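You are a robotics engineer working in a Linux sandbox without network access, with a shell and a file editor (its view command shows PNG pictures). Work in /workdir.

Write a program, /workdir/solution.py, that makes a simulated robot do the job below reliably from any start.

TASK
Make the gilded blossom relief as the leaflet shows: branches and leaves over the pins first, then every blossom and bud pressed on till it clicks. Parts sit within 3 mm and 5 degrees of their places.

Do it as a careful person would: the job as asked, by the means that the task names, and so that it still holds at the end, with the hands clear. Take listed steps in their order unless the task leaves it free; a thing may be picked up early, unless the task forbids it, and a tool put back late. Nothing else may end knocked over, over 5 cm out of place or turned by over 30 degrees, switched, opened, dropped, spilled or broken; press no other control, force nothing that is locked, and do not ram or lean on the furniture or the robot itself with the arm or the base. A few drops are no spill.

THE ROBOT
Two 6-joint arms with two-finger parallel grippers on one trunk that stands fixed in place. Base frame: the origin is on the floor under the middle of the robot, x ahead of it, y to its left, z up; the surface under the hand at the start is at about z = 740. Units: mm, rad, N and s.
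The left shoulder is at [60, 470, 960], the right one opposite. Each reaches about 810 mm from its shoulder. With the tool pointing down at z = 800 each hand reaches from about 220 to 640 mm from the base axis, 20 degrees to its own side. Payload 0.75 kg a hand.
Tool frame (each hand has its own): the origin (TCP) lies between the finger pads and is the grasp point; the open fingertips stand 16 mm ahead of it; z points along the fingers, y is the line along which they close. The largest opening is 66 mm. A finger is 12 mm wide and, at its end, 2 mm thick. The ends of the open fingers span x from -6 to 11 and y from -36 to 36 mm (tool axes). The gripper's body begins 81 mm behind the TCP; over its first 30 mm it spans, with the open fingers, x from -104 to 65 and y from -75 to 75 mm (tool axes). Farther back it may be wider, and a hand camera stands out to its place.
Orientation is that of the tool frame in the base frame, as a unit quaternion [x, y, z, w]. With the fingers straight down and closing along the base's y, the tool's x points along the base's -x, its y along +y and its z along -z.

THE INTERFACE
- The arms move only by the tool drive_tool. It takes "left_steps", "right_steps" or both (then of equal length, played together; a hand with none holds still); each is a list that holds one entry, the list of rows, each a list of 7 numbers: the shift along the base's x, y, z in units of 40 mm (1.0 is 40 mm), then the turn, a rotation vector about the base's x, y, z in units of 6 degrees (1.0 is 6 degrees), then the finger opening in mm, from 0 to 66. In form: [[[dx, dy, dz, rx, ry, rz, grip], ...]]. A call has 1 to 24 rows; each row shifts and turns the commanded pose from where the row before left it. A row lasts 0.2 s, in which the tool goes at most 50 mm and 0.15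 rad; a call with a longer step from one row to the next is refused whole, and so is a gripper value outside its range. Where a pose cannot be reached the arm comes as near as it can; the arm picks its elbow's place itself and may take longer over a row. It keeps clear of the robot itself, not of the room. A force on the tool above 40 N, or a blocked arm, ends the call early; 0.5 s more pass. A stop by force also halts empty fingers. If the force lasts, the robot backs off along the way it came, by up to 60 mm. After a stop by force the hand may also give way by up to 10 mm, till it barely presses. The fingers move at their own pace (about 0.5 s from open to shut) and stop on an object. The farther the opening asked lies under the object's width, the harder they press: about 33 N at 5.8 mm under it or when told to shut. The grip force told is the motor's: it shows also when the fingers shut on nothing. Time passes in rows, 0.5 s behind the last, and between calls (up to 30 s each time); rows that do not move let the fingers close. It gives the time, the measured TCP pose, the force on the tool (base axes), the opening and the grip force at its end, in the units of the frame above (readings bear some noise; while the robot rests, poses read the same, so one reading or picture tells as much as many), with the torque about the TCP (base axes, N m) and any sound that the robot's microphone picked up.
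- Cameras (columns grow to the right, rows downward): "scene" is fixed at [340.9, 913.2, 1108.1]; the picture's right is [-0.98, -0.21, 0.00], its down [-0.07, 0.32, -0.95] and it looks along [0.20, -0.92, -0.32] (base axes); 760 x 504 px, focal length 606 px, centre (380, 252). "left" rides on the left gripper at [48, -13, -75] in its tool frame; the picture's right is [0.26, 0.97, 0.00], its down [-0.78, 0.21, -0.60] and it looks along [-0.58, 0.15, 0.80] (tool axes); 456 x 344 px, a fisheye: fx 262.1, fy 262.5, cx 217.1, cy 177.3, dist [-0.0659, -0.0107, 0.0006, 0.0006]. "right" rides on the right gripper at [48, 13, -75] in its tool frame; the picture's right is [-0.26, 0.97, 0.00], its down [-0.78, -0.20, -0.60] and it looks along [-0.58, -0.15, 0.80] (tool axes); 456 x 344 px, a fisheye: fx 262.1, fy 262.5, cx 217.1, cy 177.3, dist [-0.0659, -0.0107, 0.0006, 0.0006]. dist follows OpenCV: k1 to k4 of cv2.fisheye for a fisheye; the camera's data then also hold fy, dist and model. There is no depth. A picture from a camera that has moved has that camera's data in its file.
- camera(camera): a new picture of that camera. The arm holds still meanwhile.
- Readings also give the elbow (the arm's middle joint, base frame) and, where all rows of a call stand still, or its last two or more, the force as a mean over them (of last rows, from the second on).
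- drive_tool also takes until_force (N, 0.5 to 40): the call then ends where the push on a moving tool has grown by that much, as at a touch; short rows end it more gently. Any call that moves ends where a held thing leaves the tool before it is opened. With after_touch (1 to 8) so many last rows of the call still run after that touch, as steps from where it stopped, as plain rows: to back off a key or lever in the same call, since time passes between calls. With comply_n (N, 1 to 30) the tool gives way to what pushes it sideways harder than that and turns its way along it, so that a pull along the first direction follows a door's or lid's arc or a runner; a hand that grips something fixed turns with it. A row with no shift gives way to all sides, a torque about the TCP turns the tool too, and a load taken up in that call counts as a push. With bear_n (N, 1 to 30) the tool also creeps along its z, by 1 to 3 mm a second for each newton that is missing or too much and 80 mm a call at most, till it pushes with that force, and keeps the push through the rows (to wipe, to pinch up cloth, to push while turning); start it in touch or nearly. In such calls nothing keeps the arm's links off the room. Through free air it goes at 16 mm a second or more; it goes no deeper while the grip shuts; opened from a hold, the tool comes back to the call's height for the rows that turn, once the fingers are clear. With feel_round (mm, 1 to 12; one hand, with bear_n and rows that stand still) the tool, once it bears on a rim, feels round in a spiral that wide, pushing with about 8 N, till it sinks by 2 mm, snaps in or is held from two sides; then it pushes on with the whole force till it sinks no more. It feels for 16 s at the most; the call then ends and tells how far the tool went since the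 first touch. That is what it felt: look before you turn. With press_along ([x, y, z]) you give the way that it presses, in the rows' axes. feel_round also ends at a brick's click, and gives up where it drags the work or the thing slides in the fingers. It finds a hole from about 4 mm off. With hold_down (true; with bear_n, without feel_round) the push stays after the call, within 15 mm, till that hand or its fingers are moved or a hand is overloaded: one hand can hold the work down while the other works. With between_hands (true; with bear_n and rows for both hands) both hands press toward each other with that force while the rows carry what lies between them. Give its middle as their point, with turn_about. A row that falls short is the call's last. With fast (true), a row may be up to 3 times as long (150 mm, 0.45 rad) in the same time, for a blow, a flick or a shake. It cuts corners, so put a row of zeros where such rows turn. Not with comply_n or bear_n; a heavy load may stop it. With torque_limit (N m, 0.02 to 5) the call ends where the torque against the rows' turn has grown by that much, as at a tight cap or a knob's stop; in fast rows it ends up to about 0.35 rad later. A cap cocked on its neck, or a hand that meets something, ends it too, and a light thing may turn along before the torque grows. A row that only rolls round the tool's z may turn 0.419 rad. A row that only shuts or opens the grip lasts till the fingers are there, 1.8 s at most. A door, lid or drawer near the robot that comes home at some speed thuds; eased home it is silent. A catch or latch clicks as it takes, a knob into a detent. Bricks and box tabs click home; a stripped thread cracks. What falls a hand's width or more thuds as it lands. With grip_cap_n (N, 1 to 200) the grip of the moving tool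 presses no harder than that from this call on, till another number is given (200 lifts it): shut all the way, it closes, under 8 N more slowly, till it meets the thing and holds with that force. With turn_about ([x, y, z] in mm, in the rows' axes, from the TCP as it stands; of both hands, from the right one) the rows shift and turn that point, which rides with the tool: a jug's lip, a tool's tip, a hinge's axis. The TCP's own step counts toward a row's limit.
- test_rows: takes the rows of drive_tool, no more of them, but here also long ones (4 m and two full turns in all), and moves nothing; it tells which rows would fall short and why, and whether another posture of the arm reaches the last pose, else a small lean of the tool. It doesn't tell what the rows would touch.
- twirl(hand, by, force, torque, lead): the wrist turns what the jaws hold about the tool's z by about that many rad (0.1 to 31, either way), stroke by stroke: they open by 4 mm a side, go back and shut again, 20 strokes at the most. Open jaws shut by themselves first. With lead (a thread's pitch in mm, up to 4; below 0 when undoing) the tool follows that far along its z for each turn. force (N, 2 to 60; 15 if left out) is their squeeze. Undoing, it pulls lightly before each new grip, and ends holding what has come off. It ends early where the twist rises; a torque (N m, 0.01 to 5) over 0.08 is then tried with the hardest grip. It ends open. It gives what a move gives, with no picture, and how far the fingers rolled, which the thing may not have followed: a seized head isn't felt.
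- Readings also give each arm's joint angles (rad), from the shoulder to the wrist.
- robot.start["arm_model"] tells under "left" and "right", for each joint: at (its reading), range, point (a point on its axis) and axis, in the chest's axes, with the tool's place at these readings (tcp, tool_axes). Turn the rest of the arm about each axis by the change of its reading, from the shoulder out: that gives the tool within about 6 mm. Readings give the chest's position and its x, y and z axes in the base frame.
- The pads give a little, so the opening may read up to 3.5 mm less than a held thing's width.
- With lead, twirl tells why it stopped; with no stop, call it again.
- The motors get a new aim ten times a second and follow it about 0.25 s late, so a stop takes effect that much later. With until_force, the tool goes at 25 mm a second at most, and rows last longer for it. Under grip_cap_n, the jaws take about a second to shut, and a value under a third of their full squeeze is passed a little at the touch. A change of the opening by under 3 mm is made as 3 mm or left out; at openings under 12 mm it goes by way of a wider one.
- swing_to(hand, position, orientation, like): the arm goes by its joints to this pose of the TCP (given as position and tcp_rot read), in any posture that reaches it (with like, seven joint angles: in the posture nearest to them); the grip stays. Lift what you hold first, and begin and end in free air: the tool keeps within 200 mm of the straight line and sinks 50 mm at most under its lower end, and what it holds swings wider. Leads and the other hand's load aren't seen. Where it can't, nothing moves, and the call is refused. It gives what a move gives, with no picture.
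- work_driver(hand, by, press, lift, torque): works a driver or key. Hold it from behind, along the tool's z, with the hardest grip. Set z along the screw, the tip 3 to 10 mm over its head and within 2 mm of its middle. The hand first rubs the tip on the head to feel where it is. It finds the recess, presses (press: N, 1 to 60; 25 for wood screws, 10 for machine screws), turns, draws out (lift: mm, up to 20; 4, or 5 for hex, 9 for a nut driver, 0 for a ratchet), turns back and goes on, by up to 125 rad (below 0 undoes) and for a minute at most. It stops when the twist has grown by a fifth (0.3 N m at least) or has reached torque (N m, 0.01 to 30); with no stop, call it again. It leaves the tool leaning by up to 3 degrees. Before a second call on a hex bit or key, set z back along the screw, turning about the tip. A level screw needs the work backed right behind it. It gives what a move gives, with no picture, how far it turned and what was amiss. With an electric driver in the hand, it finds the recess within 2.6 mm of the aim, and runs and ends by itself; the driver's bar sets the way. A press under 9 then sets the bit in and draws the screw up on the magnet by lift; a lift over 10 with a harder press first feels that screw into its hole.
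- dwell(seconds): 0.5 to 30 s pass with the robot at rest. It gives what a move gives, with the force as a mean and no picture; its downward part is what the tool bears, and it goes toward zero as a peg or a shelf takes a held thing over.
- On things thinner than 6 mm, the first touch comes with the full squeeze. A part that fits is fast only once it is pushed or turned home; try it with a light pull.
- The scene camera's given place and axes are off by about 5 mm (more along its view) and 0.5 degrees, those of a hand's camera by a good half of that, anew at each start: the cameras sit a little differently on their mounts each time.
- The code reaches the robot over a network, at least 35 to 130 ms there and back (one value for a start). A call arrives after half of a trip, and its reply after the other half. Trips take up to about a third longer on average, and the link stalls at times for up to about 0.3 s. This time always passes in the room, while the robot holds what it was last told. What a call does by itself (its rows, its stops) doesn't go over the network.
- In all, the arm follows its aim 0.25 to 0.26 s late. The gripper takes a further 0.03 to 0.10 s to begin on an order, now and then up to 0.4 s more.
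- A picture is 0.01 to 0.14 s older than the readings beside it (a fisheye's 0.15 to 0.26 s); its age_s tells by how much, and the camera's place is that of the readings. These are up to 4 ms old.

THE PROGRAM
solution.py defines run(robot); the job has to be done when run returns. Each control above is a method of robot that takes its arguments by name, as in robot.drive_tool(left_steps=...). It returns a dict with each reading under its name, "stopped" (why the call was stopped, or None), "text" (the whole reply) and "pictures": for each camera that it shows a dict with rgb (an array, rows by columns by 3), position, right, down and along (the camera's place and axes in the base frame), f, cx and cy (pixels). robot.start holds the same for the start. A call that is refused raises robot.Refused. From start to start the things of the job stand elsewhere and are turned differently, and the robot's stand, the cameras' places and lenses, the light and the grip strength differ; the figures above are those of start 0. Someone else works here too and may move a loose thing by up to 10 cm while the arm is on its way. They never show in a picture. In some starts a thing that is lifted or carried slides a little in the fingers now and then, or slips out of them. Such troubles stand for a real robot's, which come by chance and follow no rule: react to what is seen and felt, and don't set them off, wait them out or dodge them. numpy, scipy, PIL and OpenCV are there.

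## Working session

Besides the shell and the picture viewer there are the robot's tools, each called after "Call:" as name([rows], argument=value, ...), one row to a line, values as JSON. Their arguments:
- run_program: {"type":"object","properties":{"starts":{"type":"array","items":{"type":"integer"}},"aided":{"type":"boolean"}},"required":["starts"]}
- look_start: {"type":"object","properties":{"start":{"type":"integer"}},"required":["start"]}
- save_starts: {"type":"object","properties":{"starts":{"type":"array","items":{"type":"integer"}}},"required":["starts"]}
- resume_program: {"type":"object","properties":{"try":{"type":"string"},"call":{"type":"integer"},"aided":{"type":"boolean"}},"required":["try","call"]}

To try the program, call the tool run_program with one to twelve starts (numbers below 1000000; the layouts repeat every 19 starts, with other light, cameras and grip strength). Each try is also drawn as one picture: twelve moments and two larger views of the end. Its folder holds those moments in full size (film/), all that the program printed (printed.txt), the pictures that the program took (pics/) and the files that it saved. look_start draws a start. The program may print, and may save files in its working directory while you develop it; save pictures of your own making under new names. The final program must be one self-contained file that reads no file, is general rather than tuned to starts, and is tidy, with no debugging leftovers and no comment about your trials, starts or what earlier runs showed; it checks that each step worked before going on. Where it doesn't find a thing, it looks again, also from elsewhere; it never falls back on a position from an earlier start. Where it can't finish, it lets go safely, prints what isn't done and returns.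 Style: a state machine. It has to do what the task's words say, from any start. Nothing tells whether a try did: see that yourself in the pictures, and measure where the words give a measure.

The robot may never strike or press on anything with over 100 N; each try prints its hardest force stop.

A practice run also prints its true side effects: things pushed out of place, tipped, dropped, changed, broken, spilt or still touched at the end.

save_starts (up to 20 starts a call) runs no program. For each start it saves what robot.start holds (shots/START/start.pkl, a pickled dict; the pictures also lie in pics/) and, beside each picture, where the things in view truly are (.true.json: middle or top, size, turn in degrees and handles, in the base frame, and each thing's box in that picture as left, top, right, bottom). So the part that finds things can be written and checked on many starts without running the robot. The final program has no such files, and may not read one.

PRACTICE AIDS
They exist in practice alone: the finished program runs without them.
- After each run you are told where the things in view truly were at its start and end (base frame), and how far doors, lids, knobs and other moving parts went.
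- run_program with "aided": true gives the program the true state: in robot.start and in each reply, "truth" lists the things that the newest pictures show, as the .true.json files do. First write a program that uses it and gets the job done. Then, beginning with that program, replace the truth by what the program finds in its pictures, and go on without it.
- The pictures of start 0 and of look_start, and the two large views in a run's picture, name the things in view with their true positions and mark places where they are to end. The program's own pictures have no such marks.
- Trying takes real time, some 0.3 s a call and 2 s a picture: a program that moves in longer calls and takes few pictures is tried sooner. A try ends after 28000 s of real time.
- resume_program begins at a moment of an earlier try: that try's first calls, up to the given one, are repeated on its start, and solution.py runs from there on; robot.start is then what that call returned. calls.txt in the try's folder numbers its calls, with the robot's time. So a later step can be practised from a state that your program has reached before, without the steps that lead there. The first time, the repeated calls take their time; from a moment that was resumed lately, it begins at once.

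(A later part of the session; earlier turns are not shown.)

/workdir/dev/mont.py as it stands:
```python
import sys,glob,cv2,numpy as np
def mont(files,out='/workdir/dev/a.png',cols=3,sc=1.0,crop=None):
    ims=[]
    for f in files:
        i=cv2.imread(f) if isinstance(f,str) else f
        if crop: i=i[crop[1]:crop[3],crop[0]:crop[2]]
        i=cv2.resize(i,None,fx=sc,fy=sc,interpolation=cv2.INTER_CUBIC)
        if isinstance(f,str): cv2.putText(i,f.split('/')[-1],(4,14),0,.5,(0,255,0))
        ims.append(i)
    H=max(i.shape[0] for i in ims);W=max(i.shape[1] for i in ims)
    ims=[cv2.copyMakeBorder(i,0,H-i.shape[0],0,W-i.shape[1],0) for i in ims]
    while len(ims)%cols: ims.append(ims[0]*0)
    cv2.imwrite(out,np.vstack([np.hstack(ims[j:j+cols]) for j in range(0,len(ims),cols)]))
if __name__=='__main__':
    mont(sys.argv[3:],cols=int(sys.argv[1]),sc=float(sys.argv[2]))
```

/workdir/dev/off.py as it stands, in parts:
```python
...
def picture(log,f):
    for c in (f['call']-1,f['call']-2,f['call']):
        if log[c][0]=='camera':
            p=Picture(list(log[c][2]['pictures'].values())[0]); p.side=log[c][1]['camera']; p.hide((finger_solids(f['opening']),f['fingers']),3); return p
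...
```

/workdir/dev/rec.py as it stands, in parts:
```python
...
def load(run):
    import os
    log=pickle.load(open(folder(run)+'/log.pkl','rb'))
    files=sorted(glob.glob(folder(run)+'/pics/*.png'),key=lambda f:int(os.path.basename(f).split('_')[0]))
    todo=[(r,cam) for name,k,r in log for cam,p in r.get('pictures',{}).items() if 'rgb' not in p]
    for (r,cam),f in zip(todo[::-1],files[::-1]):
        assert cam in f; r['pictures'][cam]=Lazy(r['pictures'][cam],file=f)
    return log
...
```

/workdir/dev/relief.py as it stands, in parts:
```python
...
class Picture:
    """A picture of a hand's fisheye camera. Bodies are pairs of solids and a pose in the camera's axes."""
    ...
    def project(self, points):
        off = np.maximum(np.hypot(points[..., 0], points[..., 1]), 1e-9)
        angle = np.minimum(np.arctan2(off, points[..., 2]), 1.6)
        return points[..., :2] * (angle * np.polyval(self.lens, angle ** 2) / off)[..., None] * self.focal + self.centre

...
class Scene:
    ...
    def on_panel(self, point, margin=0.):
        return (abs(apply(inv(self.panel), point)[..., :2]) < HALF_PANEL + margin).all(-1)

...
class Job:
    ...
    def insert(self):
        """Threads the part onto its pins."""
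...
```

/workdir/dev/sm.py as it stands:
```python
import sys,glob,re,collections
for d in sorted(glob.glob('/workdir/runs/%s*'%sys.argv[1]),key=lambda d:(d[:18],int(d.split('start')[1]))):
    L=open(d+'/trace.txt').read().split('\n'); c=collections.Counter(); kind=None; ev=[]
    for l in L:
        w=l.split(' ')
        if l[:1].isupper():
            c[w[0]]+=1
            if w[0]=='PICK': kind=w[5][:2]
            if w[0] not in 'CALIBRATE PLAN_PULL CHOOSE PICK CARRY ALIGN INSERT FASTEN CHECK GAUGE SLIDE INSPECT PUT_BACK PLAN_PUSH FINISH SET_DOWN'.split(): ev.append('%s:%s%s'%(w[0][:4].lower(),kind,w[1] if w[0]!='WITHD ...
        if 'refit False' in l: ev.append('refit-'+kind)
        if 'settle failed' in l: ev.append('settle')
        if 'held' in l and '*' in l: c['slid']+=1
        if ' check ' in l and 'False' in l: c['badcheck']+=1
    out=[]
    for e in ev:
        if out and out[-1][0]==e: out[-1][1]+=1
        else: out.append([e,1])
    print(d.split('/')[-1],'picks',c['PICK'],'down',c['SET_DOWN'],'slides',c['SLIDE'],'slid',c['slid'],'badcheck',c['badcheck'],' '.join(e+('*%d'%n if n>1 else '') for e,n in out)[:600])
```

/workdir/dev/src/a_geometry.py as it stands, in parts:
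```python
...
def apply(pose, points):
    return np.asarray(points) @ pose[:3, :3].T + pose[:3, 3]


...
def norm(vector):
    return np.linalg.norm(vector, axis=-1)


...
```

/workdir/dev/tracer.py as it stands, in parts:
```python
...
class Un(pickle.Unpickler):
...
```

```bash
cd /workdir/dev; sed -n 284,346p src/f_plan.py; python3 sm.py 025; cat tr ev dbg.py
```

```text
    def free_spots(self, part, taker, putter, panel_poses):
        """Poses on the table with room round them, those that suit both arms first."""
        def trouble(point):
            reaches = np.array([norm((point - arm.shoulder)[:2]) for arm in (taker, putter)])
            return (((reaches - 450) / 60) ** 2).sum() + norm(point - part.pose[:3, 3]) / 100

        columns = self.columns(part)
        points = [np.array([x, y, self.scene.table]) for x in range(260, 590, 25) for y in range(-575, 600, 25)]
        for point in sorted(points, key=trouble):
            swing = taker.bearing(point) - taker.bearing(part.pose[:3, 3])
            for turn in (0, .8, -.8, 1.6, -1.6, 2.4, -2.4, np.pi) if len(part.kind.turns) == 1 else (0,):
                spot = flat(*point, yaw_of(part.pose) + swing + turn)
                discs = discs_of(part.kind, spot)
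                gaps = norm(discs[:, None, :2] - columns[None, :, :2]) - discs[:, None, 2] - columns[None, :, 2]
                if gaps.min() > 30 and gap_to_panel(discs, panel_poses) > 45 and discs[:, 0].min() > 225:
                    yield spot

    def landing(self, errand, hold):
        """The tool's poses that put a held part down: on the errand's spot, on another, or else where it lay."""
        arm, grip, columns = errand.arm, errand.grip, self.columns()
        way = way_down(hold.kind, inv(hold.pose), grip.width)[0]
        planned = [] if errand.spot is None else [errand.spot]
        others = self.free_spots(Part(hold.kind, errand.part.pose), arm, arm, [self.scene.panel])
        for number, spot in enumerate(chain(planned, islice(others, 600))):
            tool = self.best_turn(arm, hold.kind, way[0], grip, spot, columns)[1]
            if tool is not None:
                errand.spot = tool @ inv(way[0])
                worst = max(self.cost(arm, errand.spot @ tool, grip, columns) for tool in way)
                if worst < (TIGHT if number < len(planned) else 5 + number / 10):
                    return [errand.spot @ tool for tool in way]
        errand.spot = errand.taken_with @ hold.pose
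        return [errand.taken_with]

    def clearing(self, panel_poses, setbacks):
        """The parts that lie in the panel's way, and an errand that takes one of them aside."""
        parts = [part for part in self.scene.parts if not self.scene.on_panel(part.pose[:3, 3])
                 and gap_to_panel(discs_of(part.kind, part.pose), panel_poses) < 20]
        for part in parts:
            gentle = np.where([[grip.tilt < STEEPEST_FITTING for grip in grips_for(part.kind)]] * 2, 0, np.inf)
            errand = self.detour(part, self.taking(part, setbacks), gentle, panel_poses)
            if errand:
                return parts, errand
        return parts, None

    def pull(self, goal):
        """The stroke on a pin that brings the panel nearest to a pose."""
        panel, ways = self.scene.panel, []
        for pin in PINS:
            covers = [place.kind for place in self.scene.places if place.filled is not None and place.sits_on(pin)]
            if not any(kind in CLICKING for kind in covers):
                ways += [(pin, move, apply(panel, [*pin, 30.5 if covers else 22]), move)
                         for move in fan(apply(goal, [*pin, 0]) - apply(panel, [*pin, 0]), 110)]
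        return self.best_stroke(ways, goal, True)

    def push(self, goal):
        """The stroke on an edge that brings the panel nearest to a pose."""
        panel, ways = self.scene.panel, []
        wanted = (inv(panel) @ goal)[:2, 3]
        for inward, along in np.array([[(0, 1), (1, 0)], [(1, 0), (0, 1)], [(-1, 0), (0, 1)]]):
            ahead, normal = max(wanted @ inward, 0), panel[:3, :2] @ inward
            moves = fan(ahead * normal + np.clip(wanted @ along, -.4 * ahead, .4 * ahead) * panel[:3, :2] @ along, 80)
            for share in np.linspace(-.8, .8, 17):
025_start14 picks 15 down 1 slides 2 slid 0 badcheck 0 sear:None#51 inje:bubud inje:lolong inje:bubud inje:foforked inje:leleaf inje:bebent inje:ththick inje:leleaf*2 inje:bubud inje:pipink inje:whwhite*2 inje:pipink
025_start15 picks 24 down 4 slides 2 slid 4 badcheck 1 refit-le hunt:le#449 inje:bubud refit-bu inje:bubud inje:pipink*3 inje:whwhite*3 inje:pipink inje:whwhite inje:pipink inje:whwhite
025_start16 picks 17 down 3 slides 2 slid 0 badcheck 0 inje:bubud inje:ththick inje:leleaf inje:lolong inje:bubud inje:foforked inje:leleaf inje:bubud inje:leleaf inje:bebent inje:pipink*2 inje:whwhite*2
025_start17 picks 26 down 6 slides 2 slid 1 badcheck 1 inje:bubud*3 inje:whwhite*5 inje:pipink*3 refit-pi inje:pipink
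025_start18 picks 33 down 12 slides 2 slid 6 badcheck 3 sear:None#51 settle refit-le hunt:le#444 hunt:le#477 hunt:le#507 hunt:le#537 hunt:le#566 hunt:le#595 hunt:le#625 refit-le hunt:le#638 hunt:le#669 hunt:le#704 hunt:le#734 inje:bubud*3 inje:whwhite inje:pipink*3 inje:whwhite*3 inje:pipink inje:whwhite inje:pipink
025_start19 picks 21 down 15 slides 5 slid 4 badcheck 0 refit-le hunt:le#442 hunt:le#475 hunt:le#511 hunt:le#545 hunt:le#576 hunt:le#606 hunt:le#636 hunt:le#665 hunt:le#695 hunt:le#727 hunt:le#762 hunt:le#792 hunt:le#826
025_start21 picks 30 down 10 slides 2 slid 7 badcheck 1 refit-le hunt:le#463 hunt:le#497 hunt:le#529 hunt:le#559 hunt:le#590 hunt:le#622 hunt:le#651 inje:bubud*3 inje:pipink*2 inje:whwhite*2 inje:pipink inje:whwhite*3 inje:pipink*2
025_start23 picks 23 down 4 slides 2 slid 2 badcheck 1 sear:None#51 with:fo refit-bu inje:bubud*2 inje:whwhite inje:pipink*2 inje:whwhite*2 inje:pipink inje:whwhite inje:pipink*2
025_start27 picks 23 down 3 slides 1 slid 2 badcheck 3 sear:None#51 settle inje:bubud*3 inje:whwhite*2 inje:pipink inje:whwhite inje:pipink*2 refit-wh inje:whwhite inje:pipink*2
025_start28 picks 22 down 4 slides 3 slid 0 badcheck 0 sear:None#51 refit-le hunt:le#348 settle*8
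#!/bin/bash
grep -vE "parts|refit True|^(PLAN_PULL|CHOOSE|CARRY|ALIGN|INSERT|FASTEN|CHECK|GAUGE)|heard: snap" /workdir/runs/$1*/trace.txt | cut -c1-400
#!/bin/bash
# events round drops
grep -E "INJECT|fallen .* 25:|ADDED|^PICK.*(lean|upright)|landing|refit False|settle failed|^(SEARCH|REOPEN|PRESS_HOME|WITHDRAW|TWIST)|#.*(drive_tool).*(reach|force|left the)" /workdir/runs/$1/trace.txt | sed -E 's/ \| .*//; s/\[0.0 0.0 0.0 0.0 0.0 0.0\]//; s/ z \[.*//; s/( rosette| blossom| branch|tumbled )//g; s/floor //; s/ \[[-0-9. ]*\]$//' | awk '/landing/{l=$0;next} {if(l)print l; l=""; print}' | cut -c1-${2:-130}
from relief import *
from mont import mont
np.set_printoptions(precision=2,suppress=True,linewidth=180)
def draw(pic,bodies,sc=2,text=None,shaded=False):
    im=cv2.resize(pic.rgb[...,::-1],None,fx=sc,fy=sc,interpolation=cv2.INTER_CUBIC)
    for i,b in enumerate(bodies):
        P,uv,n,a,c=pic.edges(b,pic.outlines(bodies[:i]+bodies[i+1:]))
        if len(P)==0: continue
        off,ok=pic.seek(uv,n,a,c,2,shaded)
        for u,o,g in zip(uv,off,ok):
            cv2.circle(im,tuple(int(round(v)) for v in (u+.5)*sc-.5),0,(0,255,0) if g and abs(o)<1 else (255,255,0) if g else (0,0,255),1)
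    if text: cv2.putText(im,text,(4,16),0,.55,(0,255,255),1)
    return im
class Fake:
    def __init__(s,start): s.start=start
```

```bash
cd /workdir/dev; for s in 15 18 19 21 28; do echo == $s; grep -n -m1 "HUNT" ../runs/025_start$s/trace.txt | cut -d: -f1 | { read n; sed -n "$((n-16)),$((n+8))p" ../runs/025_start$s/trace.txt | cut -c1-220; }; done
```

```text
== 15
INSERT #394 t520 sb0
FASTEN #408 t535 sb0
  v69 held 0.94 187 w33.2 [-0.0 -0.1 0.2 0.2 -0.2 -0.2]
    [1.4 0.7 44.5] [-1.1 0.4 38.7] [-0.9 0.3 38.9] [-1.0 -0.1 36.6]F2 [-0.9 -0.3 34.3]F2 [0.8 -0.5 33.5]F2 [-1.2 -0.7 31.7]F-2 [-1.8 0.9 28.6]F0 [-0.6 0.6 28.6]F4 [-0.4 -0.1 23.6]F2 [0.7 -0.4 22.0]F2 [0.7 -0.2 21.1]F2 [0
CHECK #413 t539 sb0
  v70 check leaf rosette at (-20, 60) True 0.92 199 [-0.2 -0.6 -0.3 0.2 0.3 -0.4]
CHOOSE #416 t541 sb0
PICK #416 t541 sb0 left leaf rosette [727 277 741] tilt 38 -> [285 200]
  v71 refit True 0.89 125 [0.3 0.2 0.1 -1.1 1.1 -1.8]
  v72 refit True 0.87 151 [0.2 0.2 -0.3 1.1 -1.0 -1.7]
    shut 35.3
    shut 33.2
SET_DOWN #432 t561 sb0
  v73 held 0.96 159 w33.1* [-0.2 1.1 -0.4 1.9 -1.1 -4.4]
    F[-3 2 3] F[1 -1 3]
  v74 refit False 0.20 32 [0.0 0.0 0.0 0.0 0.0 0.0]
HUNT #449 t585 sb1
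  v75 fallen leaf rosette 200: 0.92 108 [287 199 12] lean 178 | 0.92 108 [286 200 15] lean 177 | 0.93 107 [287 199 12] lean 178
  v76 fallen leaf rosette 25: 0.96 177 [287 199 1] lean 2 | 0.95 177 [287 199 1] lean 2 | 0.95 176 [286 199 11] lean 176
  ADDED leaf rosette [286.6 198.7 745.1] lean 0 floor 0.0  TRUE leaf rosette [283.0, 197.0, 744.0] tilt 0 z [740.0, 748.0]
PLAN_PULL #456 t604 sb1
CHOOSE #456 t604 sb1
PICK #456 t604 sb1 left leaf rosette [287 199 740] tilt 25 -> leaf rosette at (85, 0)
  v77 refit True 0.76 125 [-0.1 -0.0 0.0 1.8 0.0 -0.1]
  v78 refit True 0.87 180 [-0.1 0.0 0.3 -0.1 0.4 -0.4]
== 18
    [-0.3 -0.6 43.0] [-0.6 -0.5 39.2] [-0.8 -0.1 36.6]F3 [-1.5 0.3 33.3]F2 [-1.8 -0.1 31.8]F2 [-1.7 0.0 28.8]F2 [-0.1 -0.0 26.6]F2 [-0.2 -0.3 25.1]F2 [-0.3 -0.0 23.0]F2 [-0.3 -0.4 20.6]F2 end[-0.3 -0.5 20.3]
CHECK #401 t506 sb0
  v67 check leaf rosette at (-40, -87) True 0.89 169 [-0.2 0.3 0.1 0.0 -0.1 -0.3]
CHOOSE #404 t509 sb0
PICK #404 t509 sb0 left leaf rosette [711 170 739] tilt 44 -> [285 200]
  v68 refit True 0.93 111 [-0.0 0.1 0.0 3.6 0.1 -0.2]
  v69 refit True 0.83 129 [-0.2 0.2 0.1 -0.2 1.2 0.2]
    shut 35.4
    shut 35.7
   #428 drive_tool None ['left hand out of reach, approached as far as the arm can: row 1 (row 1: joint 2 at its end (1 is at the shoulder); short by 4.0 mm and 0.0 rad)']
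    settle failed [0.5 -1.0 -5.9] True [-10.6 2.5 2.9]
    shut 33.0
SET_DOWN #429 t539 sb0
  v70 held 0.93 153 w33.0 [-0.4 -0.6 -0.3 -0.5 1.9 0.9]
    F[-2 2 3] F[-4 3 10]
  v71 refit False 0.70 111 [0.0 0.0 0.0 0.0 0.0 0.0]
HUNT #444 t558 sb1
  v72 fallen leaf rosette 200: 0.96 110 [283 201 15] lean 177 | 0.96 110 [283 201 15] lean 177 | 0.96 110 [283 201 15] lean 178
  v73 fallen leaf rosette 25: 0.97 176 [282 202 11] lean 176 | 0.96 175 [282 202 10] lean 175 | 0.96 174 [282 202 10] lean 176
  ADDED tumbled leaf rosette [282.8 201.5 744.3] lean 176 floor 0.0  TRUE leaf rosette [280.0, 203.0, 744.0] tilt 0 z [740.0, 748.0]
PLAN_PULL #451 t575 sb1
PICK #451 t575 sb1 left leaf rosette [283 201 740] tilt 38 -> upright lean 176 w 37 cost 5.0
  v74 refit True 0.84 145 [1.2 6.3 -0.1 0.3 -0.8 3.7]
  v75 refit True 0.78 181 [1.1 1.1 0.2 -0.5 0.0 -3.8]
    shut 35.1
== 19
  v65 held 0.89 165 w33.2 [-0.1 -0.2 -0.2 0.2 -0.0 -0.2]
  v65 panel True 0.70 524 [362.5 -28.0 739.6 -87.0] [-0.2 0.1 0.0 0.4 -0.1 0.2] 
    [-0.6 0.1 42.9] [-0.4 0.0 39.4] [-1.3 -0.3 36.9]F3 [-2.1 -0.7 33.7]F2 [-1.1 -0.6 31.5]F2 [-1.5 -0.6 28.7]F2 [-0.7 -0.4 26.3]F3 [0.3 -0.0 25.5]F3 [-0.5 -0.3 22.4]F2 [-0.8 -0.3 20.0]F3 end[-0.7 -0.4 19.4]
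CHECK #400 t508 sb0
  v66 check leaf rosette at (-40, -87) True 0.87 178 [-0.2 0.1 -0.5 0.7 -0.3 -1.0]
CHOOSE #403 t510 sb0
PICK #403 t510 sb0 left leaf rosette [698 198 739] tilt 38 -> [285 200]
  v67 refit True 0.89 116 [0.3 0.1 0.0 -1.3 -3.0 -1.0]
  v68 refit True 0.88 153 [0.3 0.1 -0.4 0.0 0.2 -1.1]
    shut 35.5
    shut 35.8
    shut 33.2
SET_DOWN #425 t535 sb0
  v69 held 0.95 150 w33.2 [-0.7 0.0 -0.4 0.9 -2.2 0.1]
    F[2 -1 2] F[-4 1 2]
  v70 refit False 0.73 117 [0.0 0.0 0.0 0.0 0.0 0.0]
HUNT #442 t559 sb1
  v71 fallen leaf rosette 200: 0.93 108 [283 203 15] lean 177 | 0.92 108 [283 203 14] lean 177 | 0.93 107 [283 203 14] lean 177
  v72 fallen leaf rosette 25: 0.94 176 [283 202 10] lean 176 | 0.94 176 [283 202 11] lean 176 | 0.94 176 [283 202 10] lean 176
  ADDED tumbled leaf rosette [283.3 201.9 744.0] lean 176 floor 0.0  TRUE leaf rosette [281.0, 200.0, 744.0] tilt 0 z [740.0, 748.0]
PLAN_PULL #449 t577 sb1
PICK #449 t577 sb1 left leaf rosette [283 202 739] tilt 38 -> upright lean 176 w 37 cost 5.0
  v73 refit True 0.83 148 [2.6 5.8 0.3 -0.1 -0.2 4.0]
  v74 refit True 0.78 191 [0.9 0.7 -0.0 -0.8 -0.3 -4.1]
    shut 35.5
== 21
  v68 held 0.96 197 w33.0 [-0.1 -0.2 0.1 0.1 0.0 -0.1]
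INSERT #417 t528 sb0
FASTEN #428 t539 sb0
  v69 held 0.96 184 w33.0 [-0.0 0.1 -0.1 0.1 0.0 -0.1]
    [-2.3 0.2 40.4] [-0.3 -0.4 42.7] [0.8 0.0 41.5] [-0.3 0.1 39.2] [-0.7 -0.4 36.6]F2 [-1.7 -0.6 32.9]F2 [-2.2 -0.0 29.4]F1 [-0.8 0.2 26.7]F0 [-0.4 -0.2 25.7]F1 [-0.6 0.2 21.8]F2 [-0.5 0.3 20.1]F2 end[-0.6 0.1 19.7]
CHECK #433 t544 sb0
  v70 check leaf rosette at (-20, 60) True 0.90 188 [-0.4 0.2 -0.5 -0.4 -0.2 0.0]
CHOOSE #436 t545 sb0
PICK #436 t545 sb0 left leaf rosette [700 212 741] tilt 38 -> [285 200]
  v71 refit True 0.92 135 [0.1 0.1 -0.5 1.9 2.5 -0.7]
  v72 refit True 0.91 162 [0.0 0.1 0.0 0.5 -0.0 0.2]
    shut 33.0
SET_DOWN #447 t558 sb0
  v73 held 0.93 161 w33.0 [-0.7 -0.4 0.1 1.1 1.0 0.1]
    F[-5 3 1] F[3 1 6]
  v74 refit False 0.74 125 [0.0 0.0 0.0 0.0 0.0 0.0]
HUNT #463 t580 sb1
  v75 fallen leaf rosette 200: 0.93 108 [286 199 3] lean 2 | 0.92 108 [286 199 2] lean 1 | 0.93 107 [286 199 14] lean 178
  v76 fallen leaf rosette 25: 0.95 186 [287 199 11] lean 176 | 0.95 186 [287 199 11] lean 176 | 0.96 184 [287 199 11] lean 176
  ADDED tumbled leaf rosette [287.6 198.5 744.3] lean 176 floor 0.0  TRUE leaf rosette [284.0, 199.0, 744.0] tilt 0 z [740.0, 748.0]
PLAN_PULL #470 t598 sb1
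PICK #470 t598 sb1 left leaf rosette [288 199 740] tilt 38 -> upright lean 176 w 37 cost 5.0
  v77 refit True 0.79 144 [2.9 6.2 0.0 -0.7 -0.4 -0.1]
  v78 refit True 0.76 194 [1.0 0.6 0.2 0.3 0.6 0.1]
    shut 33.3
== 28
CARRY #307 t426 sb0
ALIGN #309 t431 sb0
  v62 held 0.93 290 w9.9 [0.3 0.0 -0.4 0.0 2.0 0.2]
  v63 held 0.88 268 w9.9 [0.1 0.0 0.1 -0.0 0.0 0.0]
INSERT #315 t436 sb0
FASTEN #327 t449 sb0
  v64 held 0.90 294 w9.9 [-0.5 -0.1 0.1 0.1 -0.1 0.0]
    [0.0 -1.3 44.0] [-1.0 -1.0 41.8] [-1.1 -0.0 39.8] [-2.0 0.1 36.5]F1 [-1.6 0.0 34.7]F1 [-0.8 0.1 30.6]F1 [-0.2 0.2 29.3]F2 [0.3 0.2 28.4]F1 [0.2 0.5 25.6]F0 [0.3 0.5 24.4]F2 [0.2 0.7 22.4]F3 [0.3 0.4 20.4]F4 end[0.3 0
CHECK #332 t454 sb0
  v65 check bent branch at (58, -52) True 0.97 406 [0.1 -0.7 0.3 -0.1 0.1 0.1]
CHOOSE #335 t456 sb0
INSPECT #335 t456 sb0
CHOOSE #341 t462 sb0
PICK #341 t462 sb0 left leaf rosette [702 240 740] tilt 38 -> [485 300]
  v68 refit True 0.91 120 [0.2 0.1 0.9 1.5 0.7 -0.6]
  v69 refit False 0.00 0 [0.0 0.0 0.0 0.0 0.0 0.0]
HUNT #348 t471 sb1
  v70 panel False 0.00 0 [357.9 -33.7 740.2 -89.9]  
  v70 fallen leaf rosette 200: 0.91 69 [753 257 2] lean 2 | 0.88 69 [753 257 2] lean 2 | 0.89 68 [753 257 3] lean 3
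  v71 panel False 0.00 0 [357.9 -33.7 740.2 -89.9]  
  v71 fallen leaf rosette 25: 0.88 117 [756 256 -1] lean 1 | 0.87 115 [756 256 -1] lean 1 | 0.87 113 [756 256 -1] lean 1
  ADDED leaf rosette [756.0 256.0 745.2] lean 0 floor 0.0  TRUE leaf rosette [748.0, 256.0, 744.0] tilt 0 z [740.0, 748.0]
PLAN_PULL #355 t485 sb1
CHOOSE #355 t485 sb1
PICK #355 t485 sb1 left leaf rosette [683 176 740] tilt 38 -> [485 300]
```

```bash
cd /workdir/dev; python3 mont.py 3 0.6 ../runs/025_start15/v073.jpg ../runs/025_start15/v074.jpg ../runs/025_start18/v071.jpg ../runs/025_start19/v070.jpg ../runs/025_start28/v068.jpg ../runs/025_start28/v069.jpg; grep -n -m1 "HUNT" ../runs/025_start28/trace.txt | cut -d: -f1 | { read n; sed -n "$((n+8)),\$p" ../runs/025_start28/trace.txt | cut -c1-200 | head -120; }
```

```text
PICK #355 t485 sb1 left leaf rosette [683 176 740] tilt 38 -> [485 300]
  v72 refit True 0.91 119 [0.1 -0.0 -0.6 2.3 0.0 -0.5]
  v73 refit True 0.78 124 [0.1 0.2 0.1 -0.9 -0.1 -0.2]
    shut 35.5
    shut 35.7
    shut 33.2
SET_DOWN #382 t519 sb1
  v74 held 0.96 156 w33.2 [-0.4 0.1 0.2 -0.5 -1.0 0.2]
    F[1 -2 2] F[1 -2 4]
  v75 refit True 0.94 149 [0.2 0.2 -0.7 -0.5 1.3 -0.6]
PLAN_PULL #397 t538 sb1
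CHOOSE #397 t538 sb1
PICK #397 t538 sb1 left leaf rosette [484 299 740] tilt 0 -> leaf rosette at (-40, -87)
  v76 refit True 0.94 177 [-0.1 0.0 0.2 -0.8 -0.7 0.2]
  v77 refit True 0.98 235 [-0.1 0.1 0.0 0.1 0.2 0.1]
    shut 33.2
CARRY #409 t556 sb1
ALIGN #411 t560 sb1
  v78 held 0.98 250 w33.2 [0.3 -0.1 0.2 -0.5 -0.2 0.1]
  v79 held 0.98 245 w33.2 [-0.1 0.4 -0.0 -0.0 -0.0 -0.0]
INSERT #418 t566 sb1
FASTEN #432 t581 sb1
  v80 held 0.95 236 w33.2 [-0.9 -0.1 0.1 -0.0 -0.1 -0.1]
    [-3.2 0.2 41.0] [-1.8 0.4 41.3] [1.5 0.5 41.2] [-0.4 0.3 39.4] [-0.8 -0.9 37.5]F-1 [0.1 -1.0 36.2]F2 [-1.0 -0.5 31.6]F2 [1.0 0.4 31.1]F2 [-1.2 0.5 28.0]F1 [-0.9 0.5 27.7]F11 [-0.9 0.5 27.8]F7 [0.4
CHECK #437 t586 sb1
  v81 check leaf rosette at (-40, -87) True 0.92 198 [-0.6 -0.3 -0.5 0.2 0.2 -0.1]
CHOOSE #440 t588 sb0
PICK #440 t588 sb0 left leaf rosette [734 325 740] tilt 38 -> [510 375]
  v82 refit True 0.88 114 [0.2 0.2 -0.4 1.7 -0.2 -1.0]
  v83 refit True 0.87 143 [-0.0 0.3 0.2 0.7 0.3 -0.5]
    shut 33.2
SET_DOWN #451 t602 sb0
  v84 held 0.96 146 w33.2 [-0.2 -0.1 0.0 0.1 0.6 0.6]
    F[-6 2 2] F[-5 3 4]
  v85 refit True 0.94 152 [0.2 0.2 0.2 -1.6 -0.4 -0.5]
PLAN_PULL #466 t622 sb0
CHOOSE #466 t622 sb0
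PICK #466 t622 sb0 left leaf rosette [511 374 740] tilt 18 -> leaf rosette at (-20, 60)
  v86 refit True 0.93 153 [0.1 -0.0 0.3 -0.6 -1.4 -0.2]
  v87 refit True 0.91 186 [0.0 0.0 0.0 0.1 0.3 -0.5]
    shut 33.2
CARRY #479 t641 sb0
ALIGN #481 t645 sb0
  v88 held 0.97 194 w33.2 [-0.3 0.4 0.2 0.9 -2.6 0.3]
    settle failed [-1.6 2.0 -5.5] False [4.4 -6.6 -4.2]
CARRY #487 t651 sb1
ALIGN #489 t653 sb1
  v89 held 0.97 196 w33.2 [-0.0 0.0 -0.0 0.0 0.0 0.0]
  v90 held 0.95 184 w33.2 [0.3 -0.1 -0.2 0.0 0.0 -0.0]
INSERT #497 t659 sb1
FASTEN #512 t676 sb1
  v91 held 0.94 178 w33.2 [-0.1 -0.2 0.3 0.2 0.2 0.2]
    [0.6 -1.6 44.3] [-1.0 -1.1 41.6] [-0.6 0.7 39.3] [-1.2 0.7 38.7] [-1.4 0.4 38.9] [-0.8 0.2 39.1] [-1.1 0.3 35.9]F2 [-1.3 -1.2 32.8]F2 [-0.7 -1.2 30.9]F2 [1.8 0.1 31.4]F2 [-1.7 0.1 28.6]F-1 [-0.2 0
CHECK #517 t680 sb1
  v92 check leaf rosette at (-20, 60) True 0.96 195 [-0.1 -0.5 0.1 0.6 0.3 -0.3]
CHOOSE #520 t682 sb0
PICK #520 t682 sb0 left leaf rosette [756 256 740] tilt 44 -> [285 200]
  v93 refit True 0.94 116 [0.0 -0.3 -0.2 0.6 -0.4 -1.0]
  v94 refit True 0.77 116 [0.1 -0.3 0.1 -1.1 -0.4 -0.3]
   #527 drive_tool None ['left hand out of reach, approached as far as the arm can: row 3 (row 3: joint 2 at its end (1 is at the shoulder); short by 4.0 mm and 0.0 rad)']
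    settle failed [2.9 1.5 -2.9] True [-12.6 5.1 2.8]
PLAN_PULL #527 t690 sb1
CHOOSE #527 t690 sb1
PICK #527 t690 sb1 left leaf rosette [756 257 739] tilt 44 -> [285 200]
  v95 refit True 0.93 114 [-0.1 -0.2 -0.1 0.4 -0.2 -0.6]
  v96 refit True 0.85 130 [0.1 -0.1 0.0 -1.0 0.2 0.2]
PLAN_PULL #534 t698 sb2
CHOOSE #534 t698 sb2
PICK #534 t698 sb2 left leaf rosette [757 257 738] tilt 44 -> [285 200]
  v97 refit True 0.92 110 [-0.1 0.0 0.1 0.8 1.7 -0.1]
  v98 refit True 0.82 119 [-0.2 0.1 0.2 -0.9 0.9 0.4]
PLAN_PULL #541 t707 sb3
CHOOSE #541 t707 sb3
  v100 panel False 0.00 0 [358.0 -32.9 740.4 -90.0]  
  v100 parts le missing [] 14
PLAN_PULL #548 t719 sb4
CHOOSE #548 t719 sb4
PICK #548 t719 sb4 left leaf rosette [756 255 740] tilt 44 -> [285 200]
  v101 refit True 0.89 108 [0.1 0.3 -0.0 -0.8 2.1 -1.1]
  v102 refit True 0.82 123 [-0.2 0.3 -0.3 2.0 -0.5 -0.1]
   #555 drive_tool None ['left hand out of reach, approached as far as the arm can: row 3 (row 3: joint 2 at its end (1 is at the shoulder); short by 4.0 mm and 0.0 rad)']
    settle failed [2.8 0.3 -2.5] True [-12.8 5.9 3.3]
PLAN_PULL #555 t728 sb5
CHOOSE #555 t728 sb5
PICK #555 t728 sb5 left leaf rosette [756 257 739] tilt 44 -> [285 200]
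  v103 refit True 0.93 114 [0.0 0.1 0.1 -0.8 0.3 -0.4]
  v104 refit True 0.85 130 [-0.2 0.2 -0.3 1.1 -0.3 0.1]
PLAN_PULL #562 t736 sb6
CHOOSE #562 t736 sb6
PICK #562 t736 sb6 left leaf rosette [757 257 739] tilt 44 -> [285 200]
  v105 refit True 0.93 113 [0.1 -0.0 0.1 -0.7 -2.0 -0.0]
  v106 refit True 0.82 123 [0.2 -0.1 0.2 0.9 -0.5 0.3]
PLAN_PULL #569 t745 sb7
CHOOSE #569 t745 sb7
  v108 panel False 0.00 0 [357.5 -32.4 740.3 -90.1]  
  v108 parts le missing [] 14
PLAN_PULL #576 t757 sb8
CHOOSE #576 t757 sb8
PICK #576 t757 sb8 left leaf rosette [754 256 740] tilt 44 -> [285 200]
  v109 refit True 0.93 111 [0.1 -0.0 0.2 2.5 -0.5 -0.2]
  v110 refit True 0.85 131 [0.2 0.2 0.1 -1.5 0.1 -0.9]
   #585 drive_tool None ['left hand out of reach, approached as far as the arm can: row 2 (row 2: joint 2 at its end (1 is at the shoulder); short by 5.0 mm and 0.0 rad)']
    settle failed [1.5 1.1 -6.0] True [-4.6 1.4 2.6]
PLAN_PULL #585 t769 sb9
CHOOSE #585 t769 sb9
PICK #585 t769 sb9 left leaf rosette [755 256 739] tilt 44 -> [285 200]
  v111 refit True 0.91 114 [0.0 -0.0 -0.0 2.0 -0.2 0.1]
  v112 refit True 0.86 133 [0.1 0.1 -0.1 -1.0 -0.7 -0.0]
   #595 drive_tool None ['left hand out of reach, approached as far as the arm can: row 1 (row 1: joint 2 at its end (1 is at the shoulder); short by 5.0 mm and 0.0 rad)']
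    settle failed [1.1 0.4 -10.0] True [-12.2 2.9 3.1]
PLAN_PULL #595 t779 sb10
CHOOSE #595 t779 sb10
PICK #595 t779 sb10 left leaf rosette [757 256 739] tilt 44 -> [285 200]
  v113 refit True 0.92 115 [0.1 0.0 0.0 -0.6 0.3 -0.2]
    settle failed [2.9 -1.4 5.4] False [-7.3 1.5 -0.1]
PLAN_PULL #603 t789 sb11
CHOOSE #603 t789 sb11
PICK #603 t789 sb11 left leaf rosette [756 256 739] tilt 44 -> [285 200]
  v114 refit True 0.93 116 [0.0 0.0 -0.0 0.5 -0.2 -0.1]
  v115 refit True 0.87 131 [0.1 -0.0 -0.4 0.6 -1.0 0.4]
```

View /workdir/dev/a.png

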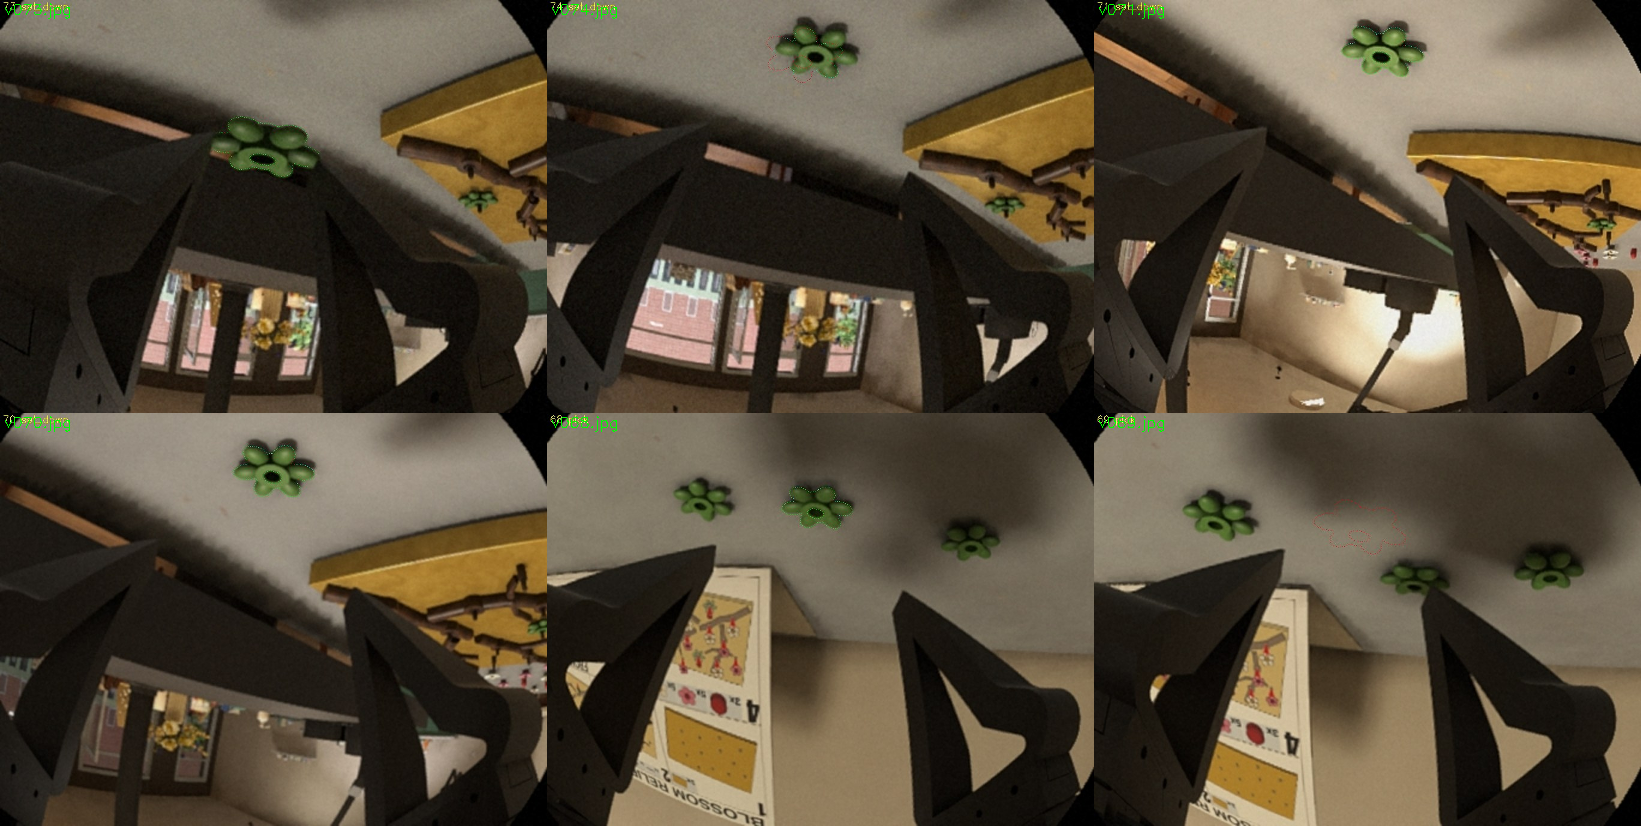

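```bash
cd /workdir/dev; cat > /tmp/a.py <<'E'
import pickle,sys
sys.path.insert(0,'/workdir/dev')
from dbg import *
import rec
s=pickle.load(open('/workdir/shots/0/start.pkl','rb'))
print(s['arm_model']['left'])
L=rec.load('025_start28')
print(type(L),len(L))
E
python3 /tmp/a.py; cat rec.py; grep -h "out of reach" ../runs/02[2-5]*/trace.txt | sed -E 's/.*\(row [0-9]+: //; s/; short.*//' | sort | uniq -c
```

```text
{'at': [1.08699, 0.51365, 0.0, 0.78871, 0.00105, 1.85738, 1.08123], 'range': [[-3.05433, 3.05433], [-1.81514, 1.22173], [0.0, 0.0], [0.03491, 3.10669], [-3.05433, 3.05433], [-1.8326, 2.19911], [-3.05433, 3.05433]], 'point': [[60.0, 470.0, -48.1], [60.0, 470.0, 0.0], [60.0, 470.0, 0.0], [152.7, 293.6, 232.0], [242.4, 122.9, 285.1], [287.2, 37.5, 311.6], [286.2, 39.2, 206.9]], 'axis': [[0.0, 0.0, -1.0], [0.8853, 0.4651, 0.0], [0.0, 0.0, 0.0], [0.8853, 0.4651, 0.0], [-0.4484, 0.8535, -0.2653], [0.8854, 0.4649, -0.001], [0.0093, -0.0155, 0.9998]], 'slides': [False, False, False, False, False, False, False], 'tcp': [285.4, 40.6, 111.9], 'tool_axes': [[-1.0, 0.0052, 0.0086], [0.0053, 0.9999, 0.0155], [-0.0085, 0.0155, -0.9998]]}
<class 'list'> 649
"""dev only: wraps the robot, records everything"""
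import pickle,time,glob,cv2,numpy as np
def folder(run):
    return '/workdir/runs/'+run if isinstance(run,str) else glob.glob('/workdir/runs/%03d_*'%run)[0]
class Lazy(dict):
    def __missing__(s,k):
        if k!='rgb': raise KeyError(k)
        return cv2.imread(s['file'])[...,::-1].copy()
def load(run):
    import os
    log=pickle.load(open(folder(run)+'/log.pkl','rb'))
    files=sorted(glob.glob(folder(run)+'/pics/*.png'),key=lambda f:int(os.path.basename(f).split('_')[0]))
    todo=[(r,cam) for name,k,r in log for cam,p in r.get('pictures',{}).items() if 'rgb' not in p]
    for (r,cam),f in zip(todo[::-1],files[::-1]):
        assert cam in f; r['pictures'][cam]=Lazy(r['pictures'][cam],file=f)
    return log
class Rec:
    def __init__(s,robot,say=print):
        s.say=say; s.first=0
        s.robot=robot; s.start=robot.start; s.Refused=robot.Refused; s.log=[('start',None,robot.start)]; s.last=robot.start; s.n=0; s.truth=robot.start.get('truth')
    def __getattr__(s,name):
        f=getattr(s.robot,name)
        def call(**k):
            r=f(**k); s.n+=1; s.truth=r.get('truth') or s.truth
            s.log.append((name,k,dict(r,truth=r.get('truth') if name=='camera' else None,pictures={c:{a:b for a,b in p.items() if a!='rgb'} for c,p in r.get('pictures',{}).items()})))
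            if 'clock' in r: s.last=r
            extra=[l for l in r['text'].split('\n') if not l.startswith(('stops so far','stopped in','clock','left_','right_','chest','left joints','right joints'))]
            if name!='camera' and (extra or r['stopped']): s.say('   #%d'%s.n,name,r['stopped'],extra)
            return r
        return call
    def save(s): pickle.dump([s.log[0]]*s.first+s.log,open('log.pkl','wb'))
     10 joint 2 at its end (1 is at the shoulder)
      8 the arm would meet the robot's body
```

```bash
cd /workdir/dev; cat > cs.py <<'E'
"""loads the 025 cases"""
import glob,tracer
from tracer import *
def load(f):
    j,kind,last,wide,near,t=Un(open(f,'rb')).load()
    for a in j.arms: a.errors=j.scene.state[j.scene.share[a]]
    return j,kind,last,wide,near,t
def view(j,w):
    arm=[a for a in j.arms if a.side==w[0]][0]; arm.angles=w[1]; arm.opening=66
    v=j.scene.view(arm,Picture(w[2])); v.panel=w[3]; return v
FILES=sorted(glob.glob('/workdir/runs/025_*/cases/*.pkl'))
def name(f): return f.split('start')[1].split('/')[0]+'/'+f[-6:-4]
if __name__=='__main__':
    rows={}
    for f in FILES:
        j,kind,last,wide,near,t=load(f)
        if t is None: rows.setdefault(kind.name,[]).append(name(f)+':lost'); continue
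        c=np.array(t['centre']); on=j.scene.on_panel(c+np.r_[j.true_off,0])
        rows.setdefault(kind.name,[]).append('%s:%s%d z%.0f d%.0f'%(name(f),'P' if on else 'T',t['tilt'],c[2]-740,norm(c[:2]-last[:2])))
    for k,v in rows.items(): print(k,'|',', '.join(v))
    print(t)
E
python3 cs.py
```

```text
bud | 14/00:lost, 14/02:lost, 14/09:lost, 15/00:lost, 15/02:lost, 16/00:lost, 16/04:lost, 16/07:lost, 17/00:lost, 17/01:lost, 17/02:lost, 18/00:lost, 18/01:lost, 18/02:lost, 21/00:lost, 21/01:lost, 21/02:lost, 23/01:lost, 23/02:lost, 27/00:lost, 27/01:lost, 27/02:lost
long branch | 14/01:T180 z4 d17, 16/03:T173 z8 d24
forked branch | 14/03:T0 z4 d74, 16/05:T177 z6 d148
leaf rosette | 14/04:T0 z4 d74, 14/07:T0 z4 d142, 14/08:T0 z4 d112, 16/02:T0 z4 d128, 16/06:T0 z4 d258, 16/08:T0 z4 d414
bent branch | 14/05:T5 z11 d151, 16/09:T0 z4 d232
thick branch | 14/06:T8 z15 d80, 16/01:P180 z24 d54
pink blossom | 14/10:lost, 14/13:T180 z7 d68, 15/03:T180 z7 d70, 15/04:T49 z10 d150, 15/05:P180 z27 d37, 15/09:lost, 15/11:lost, 16/10:lost, 16/11:T0 z7 d396, 17/08:T0 z7 d46, 17/09:T180 z7 d142, 17/10:lost, 17/12:T0 z7 d241, 18/04:P0 z27 d38, 18/05:T0 z7 d36, 18/06:lost, 18/10:lost, 18/12:P180 z27 d32, 21/03:T49 z-730 d484, 21/04:P48 z30 d19, 21/07:T49 z-730 d445, 21/11:P160 z31 d22, 21/12:P160 z31 d259, 23/04:T0 z7 d60, 23/05:T48 z10 d59, 23/09:lost, 23/11:lost, 23/12:P57 z33 d3, 27/05:lost, 27/07:P180 z27 d18, 27/08:T180 z7 d79, 27/11:T0 z7 d56, 27/12:lost
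white blossom | 14/11:T180 z7 d70, 14/12:T41 z10 d73, 15/06:T180 z7 d61, 15/07:T0 z7 d110, 15/08:P0 z27 d25, 15/10:T41 z10 d507, 15/12:P40 z30 d24, 16/12:T0 z7 d128, 16/13:T0 z7 d36, 17/03:P180 z27 d132, 17/04:T180 z7 d82, 17/05:T0 z7 d119, 17/06:T41 z10 d64, 17/07:T41 z10 d169, 18/03:P41 z30 d71, 18/07:T180 z7 d75, 18/08:T41 z10 d85, 18/09:T180 z7 d106, 18/11:T180 z7 d60, 21/05:T180 z7 d149, 21/06:T90 z17 d185, 21/08:P180 z27 d12, 21/09:P180 z27 d19, 21/10:P89 z37 d46, 23/03:T90 z16 d230, 23/06:P180 z27 d17, 23/08:T180 z7 d131, 23/10:T180 z7 d117, 27/03:T43 z10 d152, 27/04:P164 z31 d2, 27/06:P2 z27 d9, 27/10:T180 z7 d103
None
```

```bash
cd /workdir/dev; cat > /tmp/a.py <<'E'
import sys; sys.path.insert(0,'/workdir/dev')
from cs import *
for f in FILES:
    j,kind,last,wide,near,t=load(f)
    if kind is BUD:
        print(name(f),f2(last,0),[(x['name'][:5],x['centre'],x['tilt']) for w in wide for x in w[-1] if 'bud' in x['name'] or 'red' in x['name']], set(x['name'] for x in wide[0][-1]) if f==FILES[0] else '')
import json
print(sorted(set(x['name'] for f in glob.glob('/workdir/shots/*/*.true.json') for x in (lambda d:d if isinstance(d,list) else d.get('things',[]))(json.load(open(f))))))
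E
python3 /tmp/a.py | cut -c1-330
```

```text
14/00 [277 -68 751] [] {'bent branch', 'leaf rosette', 'forked branch', 'white blossom', 'pink blossom', 'thick branch', 'gilded panel', 'long branch'}
14/02 [258 -84 750] [] 
14/09 [371 -344 750] [] 
15/00 [447 -392 750] [] 
15/02 [318 -401 750] [] 
16/00 [249 -122 750] [] 
16/04 [285 -107 750] [] 
16/07 [351 -408 750] [] 
17/00 [331 -37 750] [] 
17/01 [295 -125 751] [] 
17/02 [342 -75 750] [] 
18/00 [362 -103 750] [] 
18/01 [278 -155 750] [] 
18/02 [356 -163 750] [] 
21/00 [435 -513 750] [] 
21/01 [299 -411 750] [] 
21/02 [319 -411 750] [] 
23/01 [526 -482 751] [] 
23/02 [521 -379 751] [] 
27/00 [307 -510 751] [] 
27/01 [316 -149 751] [] 
27/02 [290 -55 751] [] 
[]
```

```bash
cd /workdir/dev; cat > /tmp/a.py <<'E'
import sys; sys.path.insert(0,'/workdir/dev')
from cs import *
ims=[]
for f in FILES:
    j,kind,last,wide,near,t=load(f)
    if kind is BUD and len(ims)<12:
        im=wide[0][2]['rgb'][...,::-1].copy(); v=view(j,wide[0]); u=v.picture.project(apply(inv(v.camera),last)); cv2.circle(im,tuple(int(x) for x in u),3,(255,0,0),1); cv2.putText(im,name(f),(4,16),0,.55,(0,255,255),1); ims.append(im)
cv2.imwrite('a.png',np.vstack([np.hstack(ims[k:k+4]) for k in (0,4,8)]))
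names=set()
for f in FILES:
    j,kind,last,wide,near,t=load(f)
    for w in wide+near: names|={x['name'] for x in w[-1]}
print(names)
E
python3 /tmp/a.py | cut -c1-330
```

```text
{'pink blossom', 'leaf rosette', 'forked branch', 'gilded panel', 'white blossom', 'long branch', 'thick branch', 'bent branch'}
```

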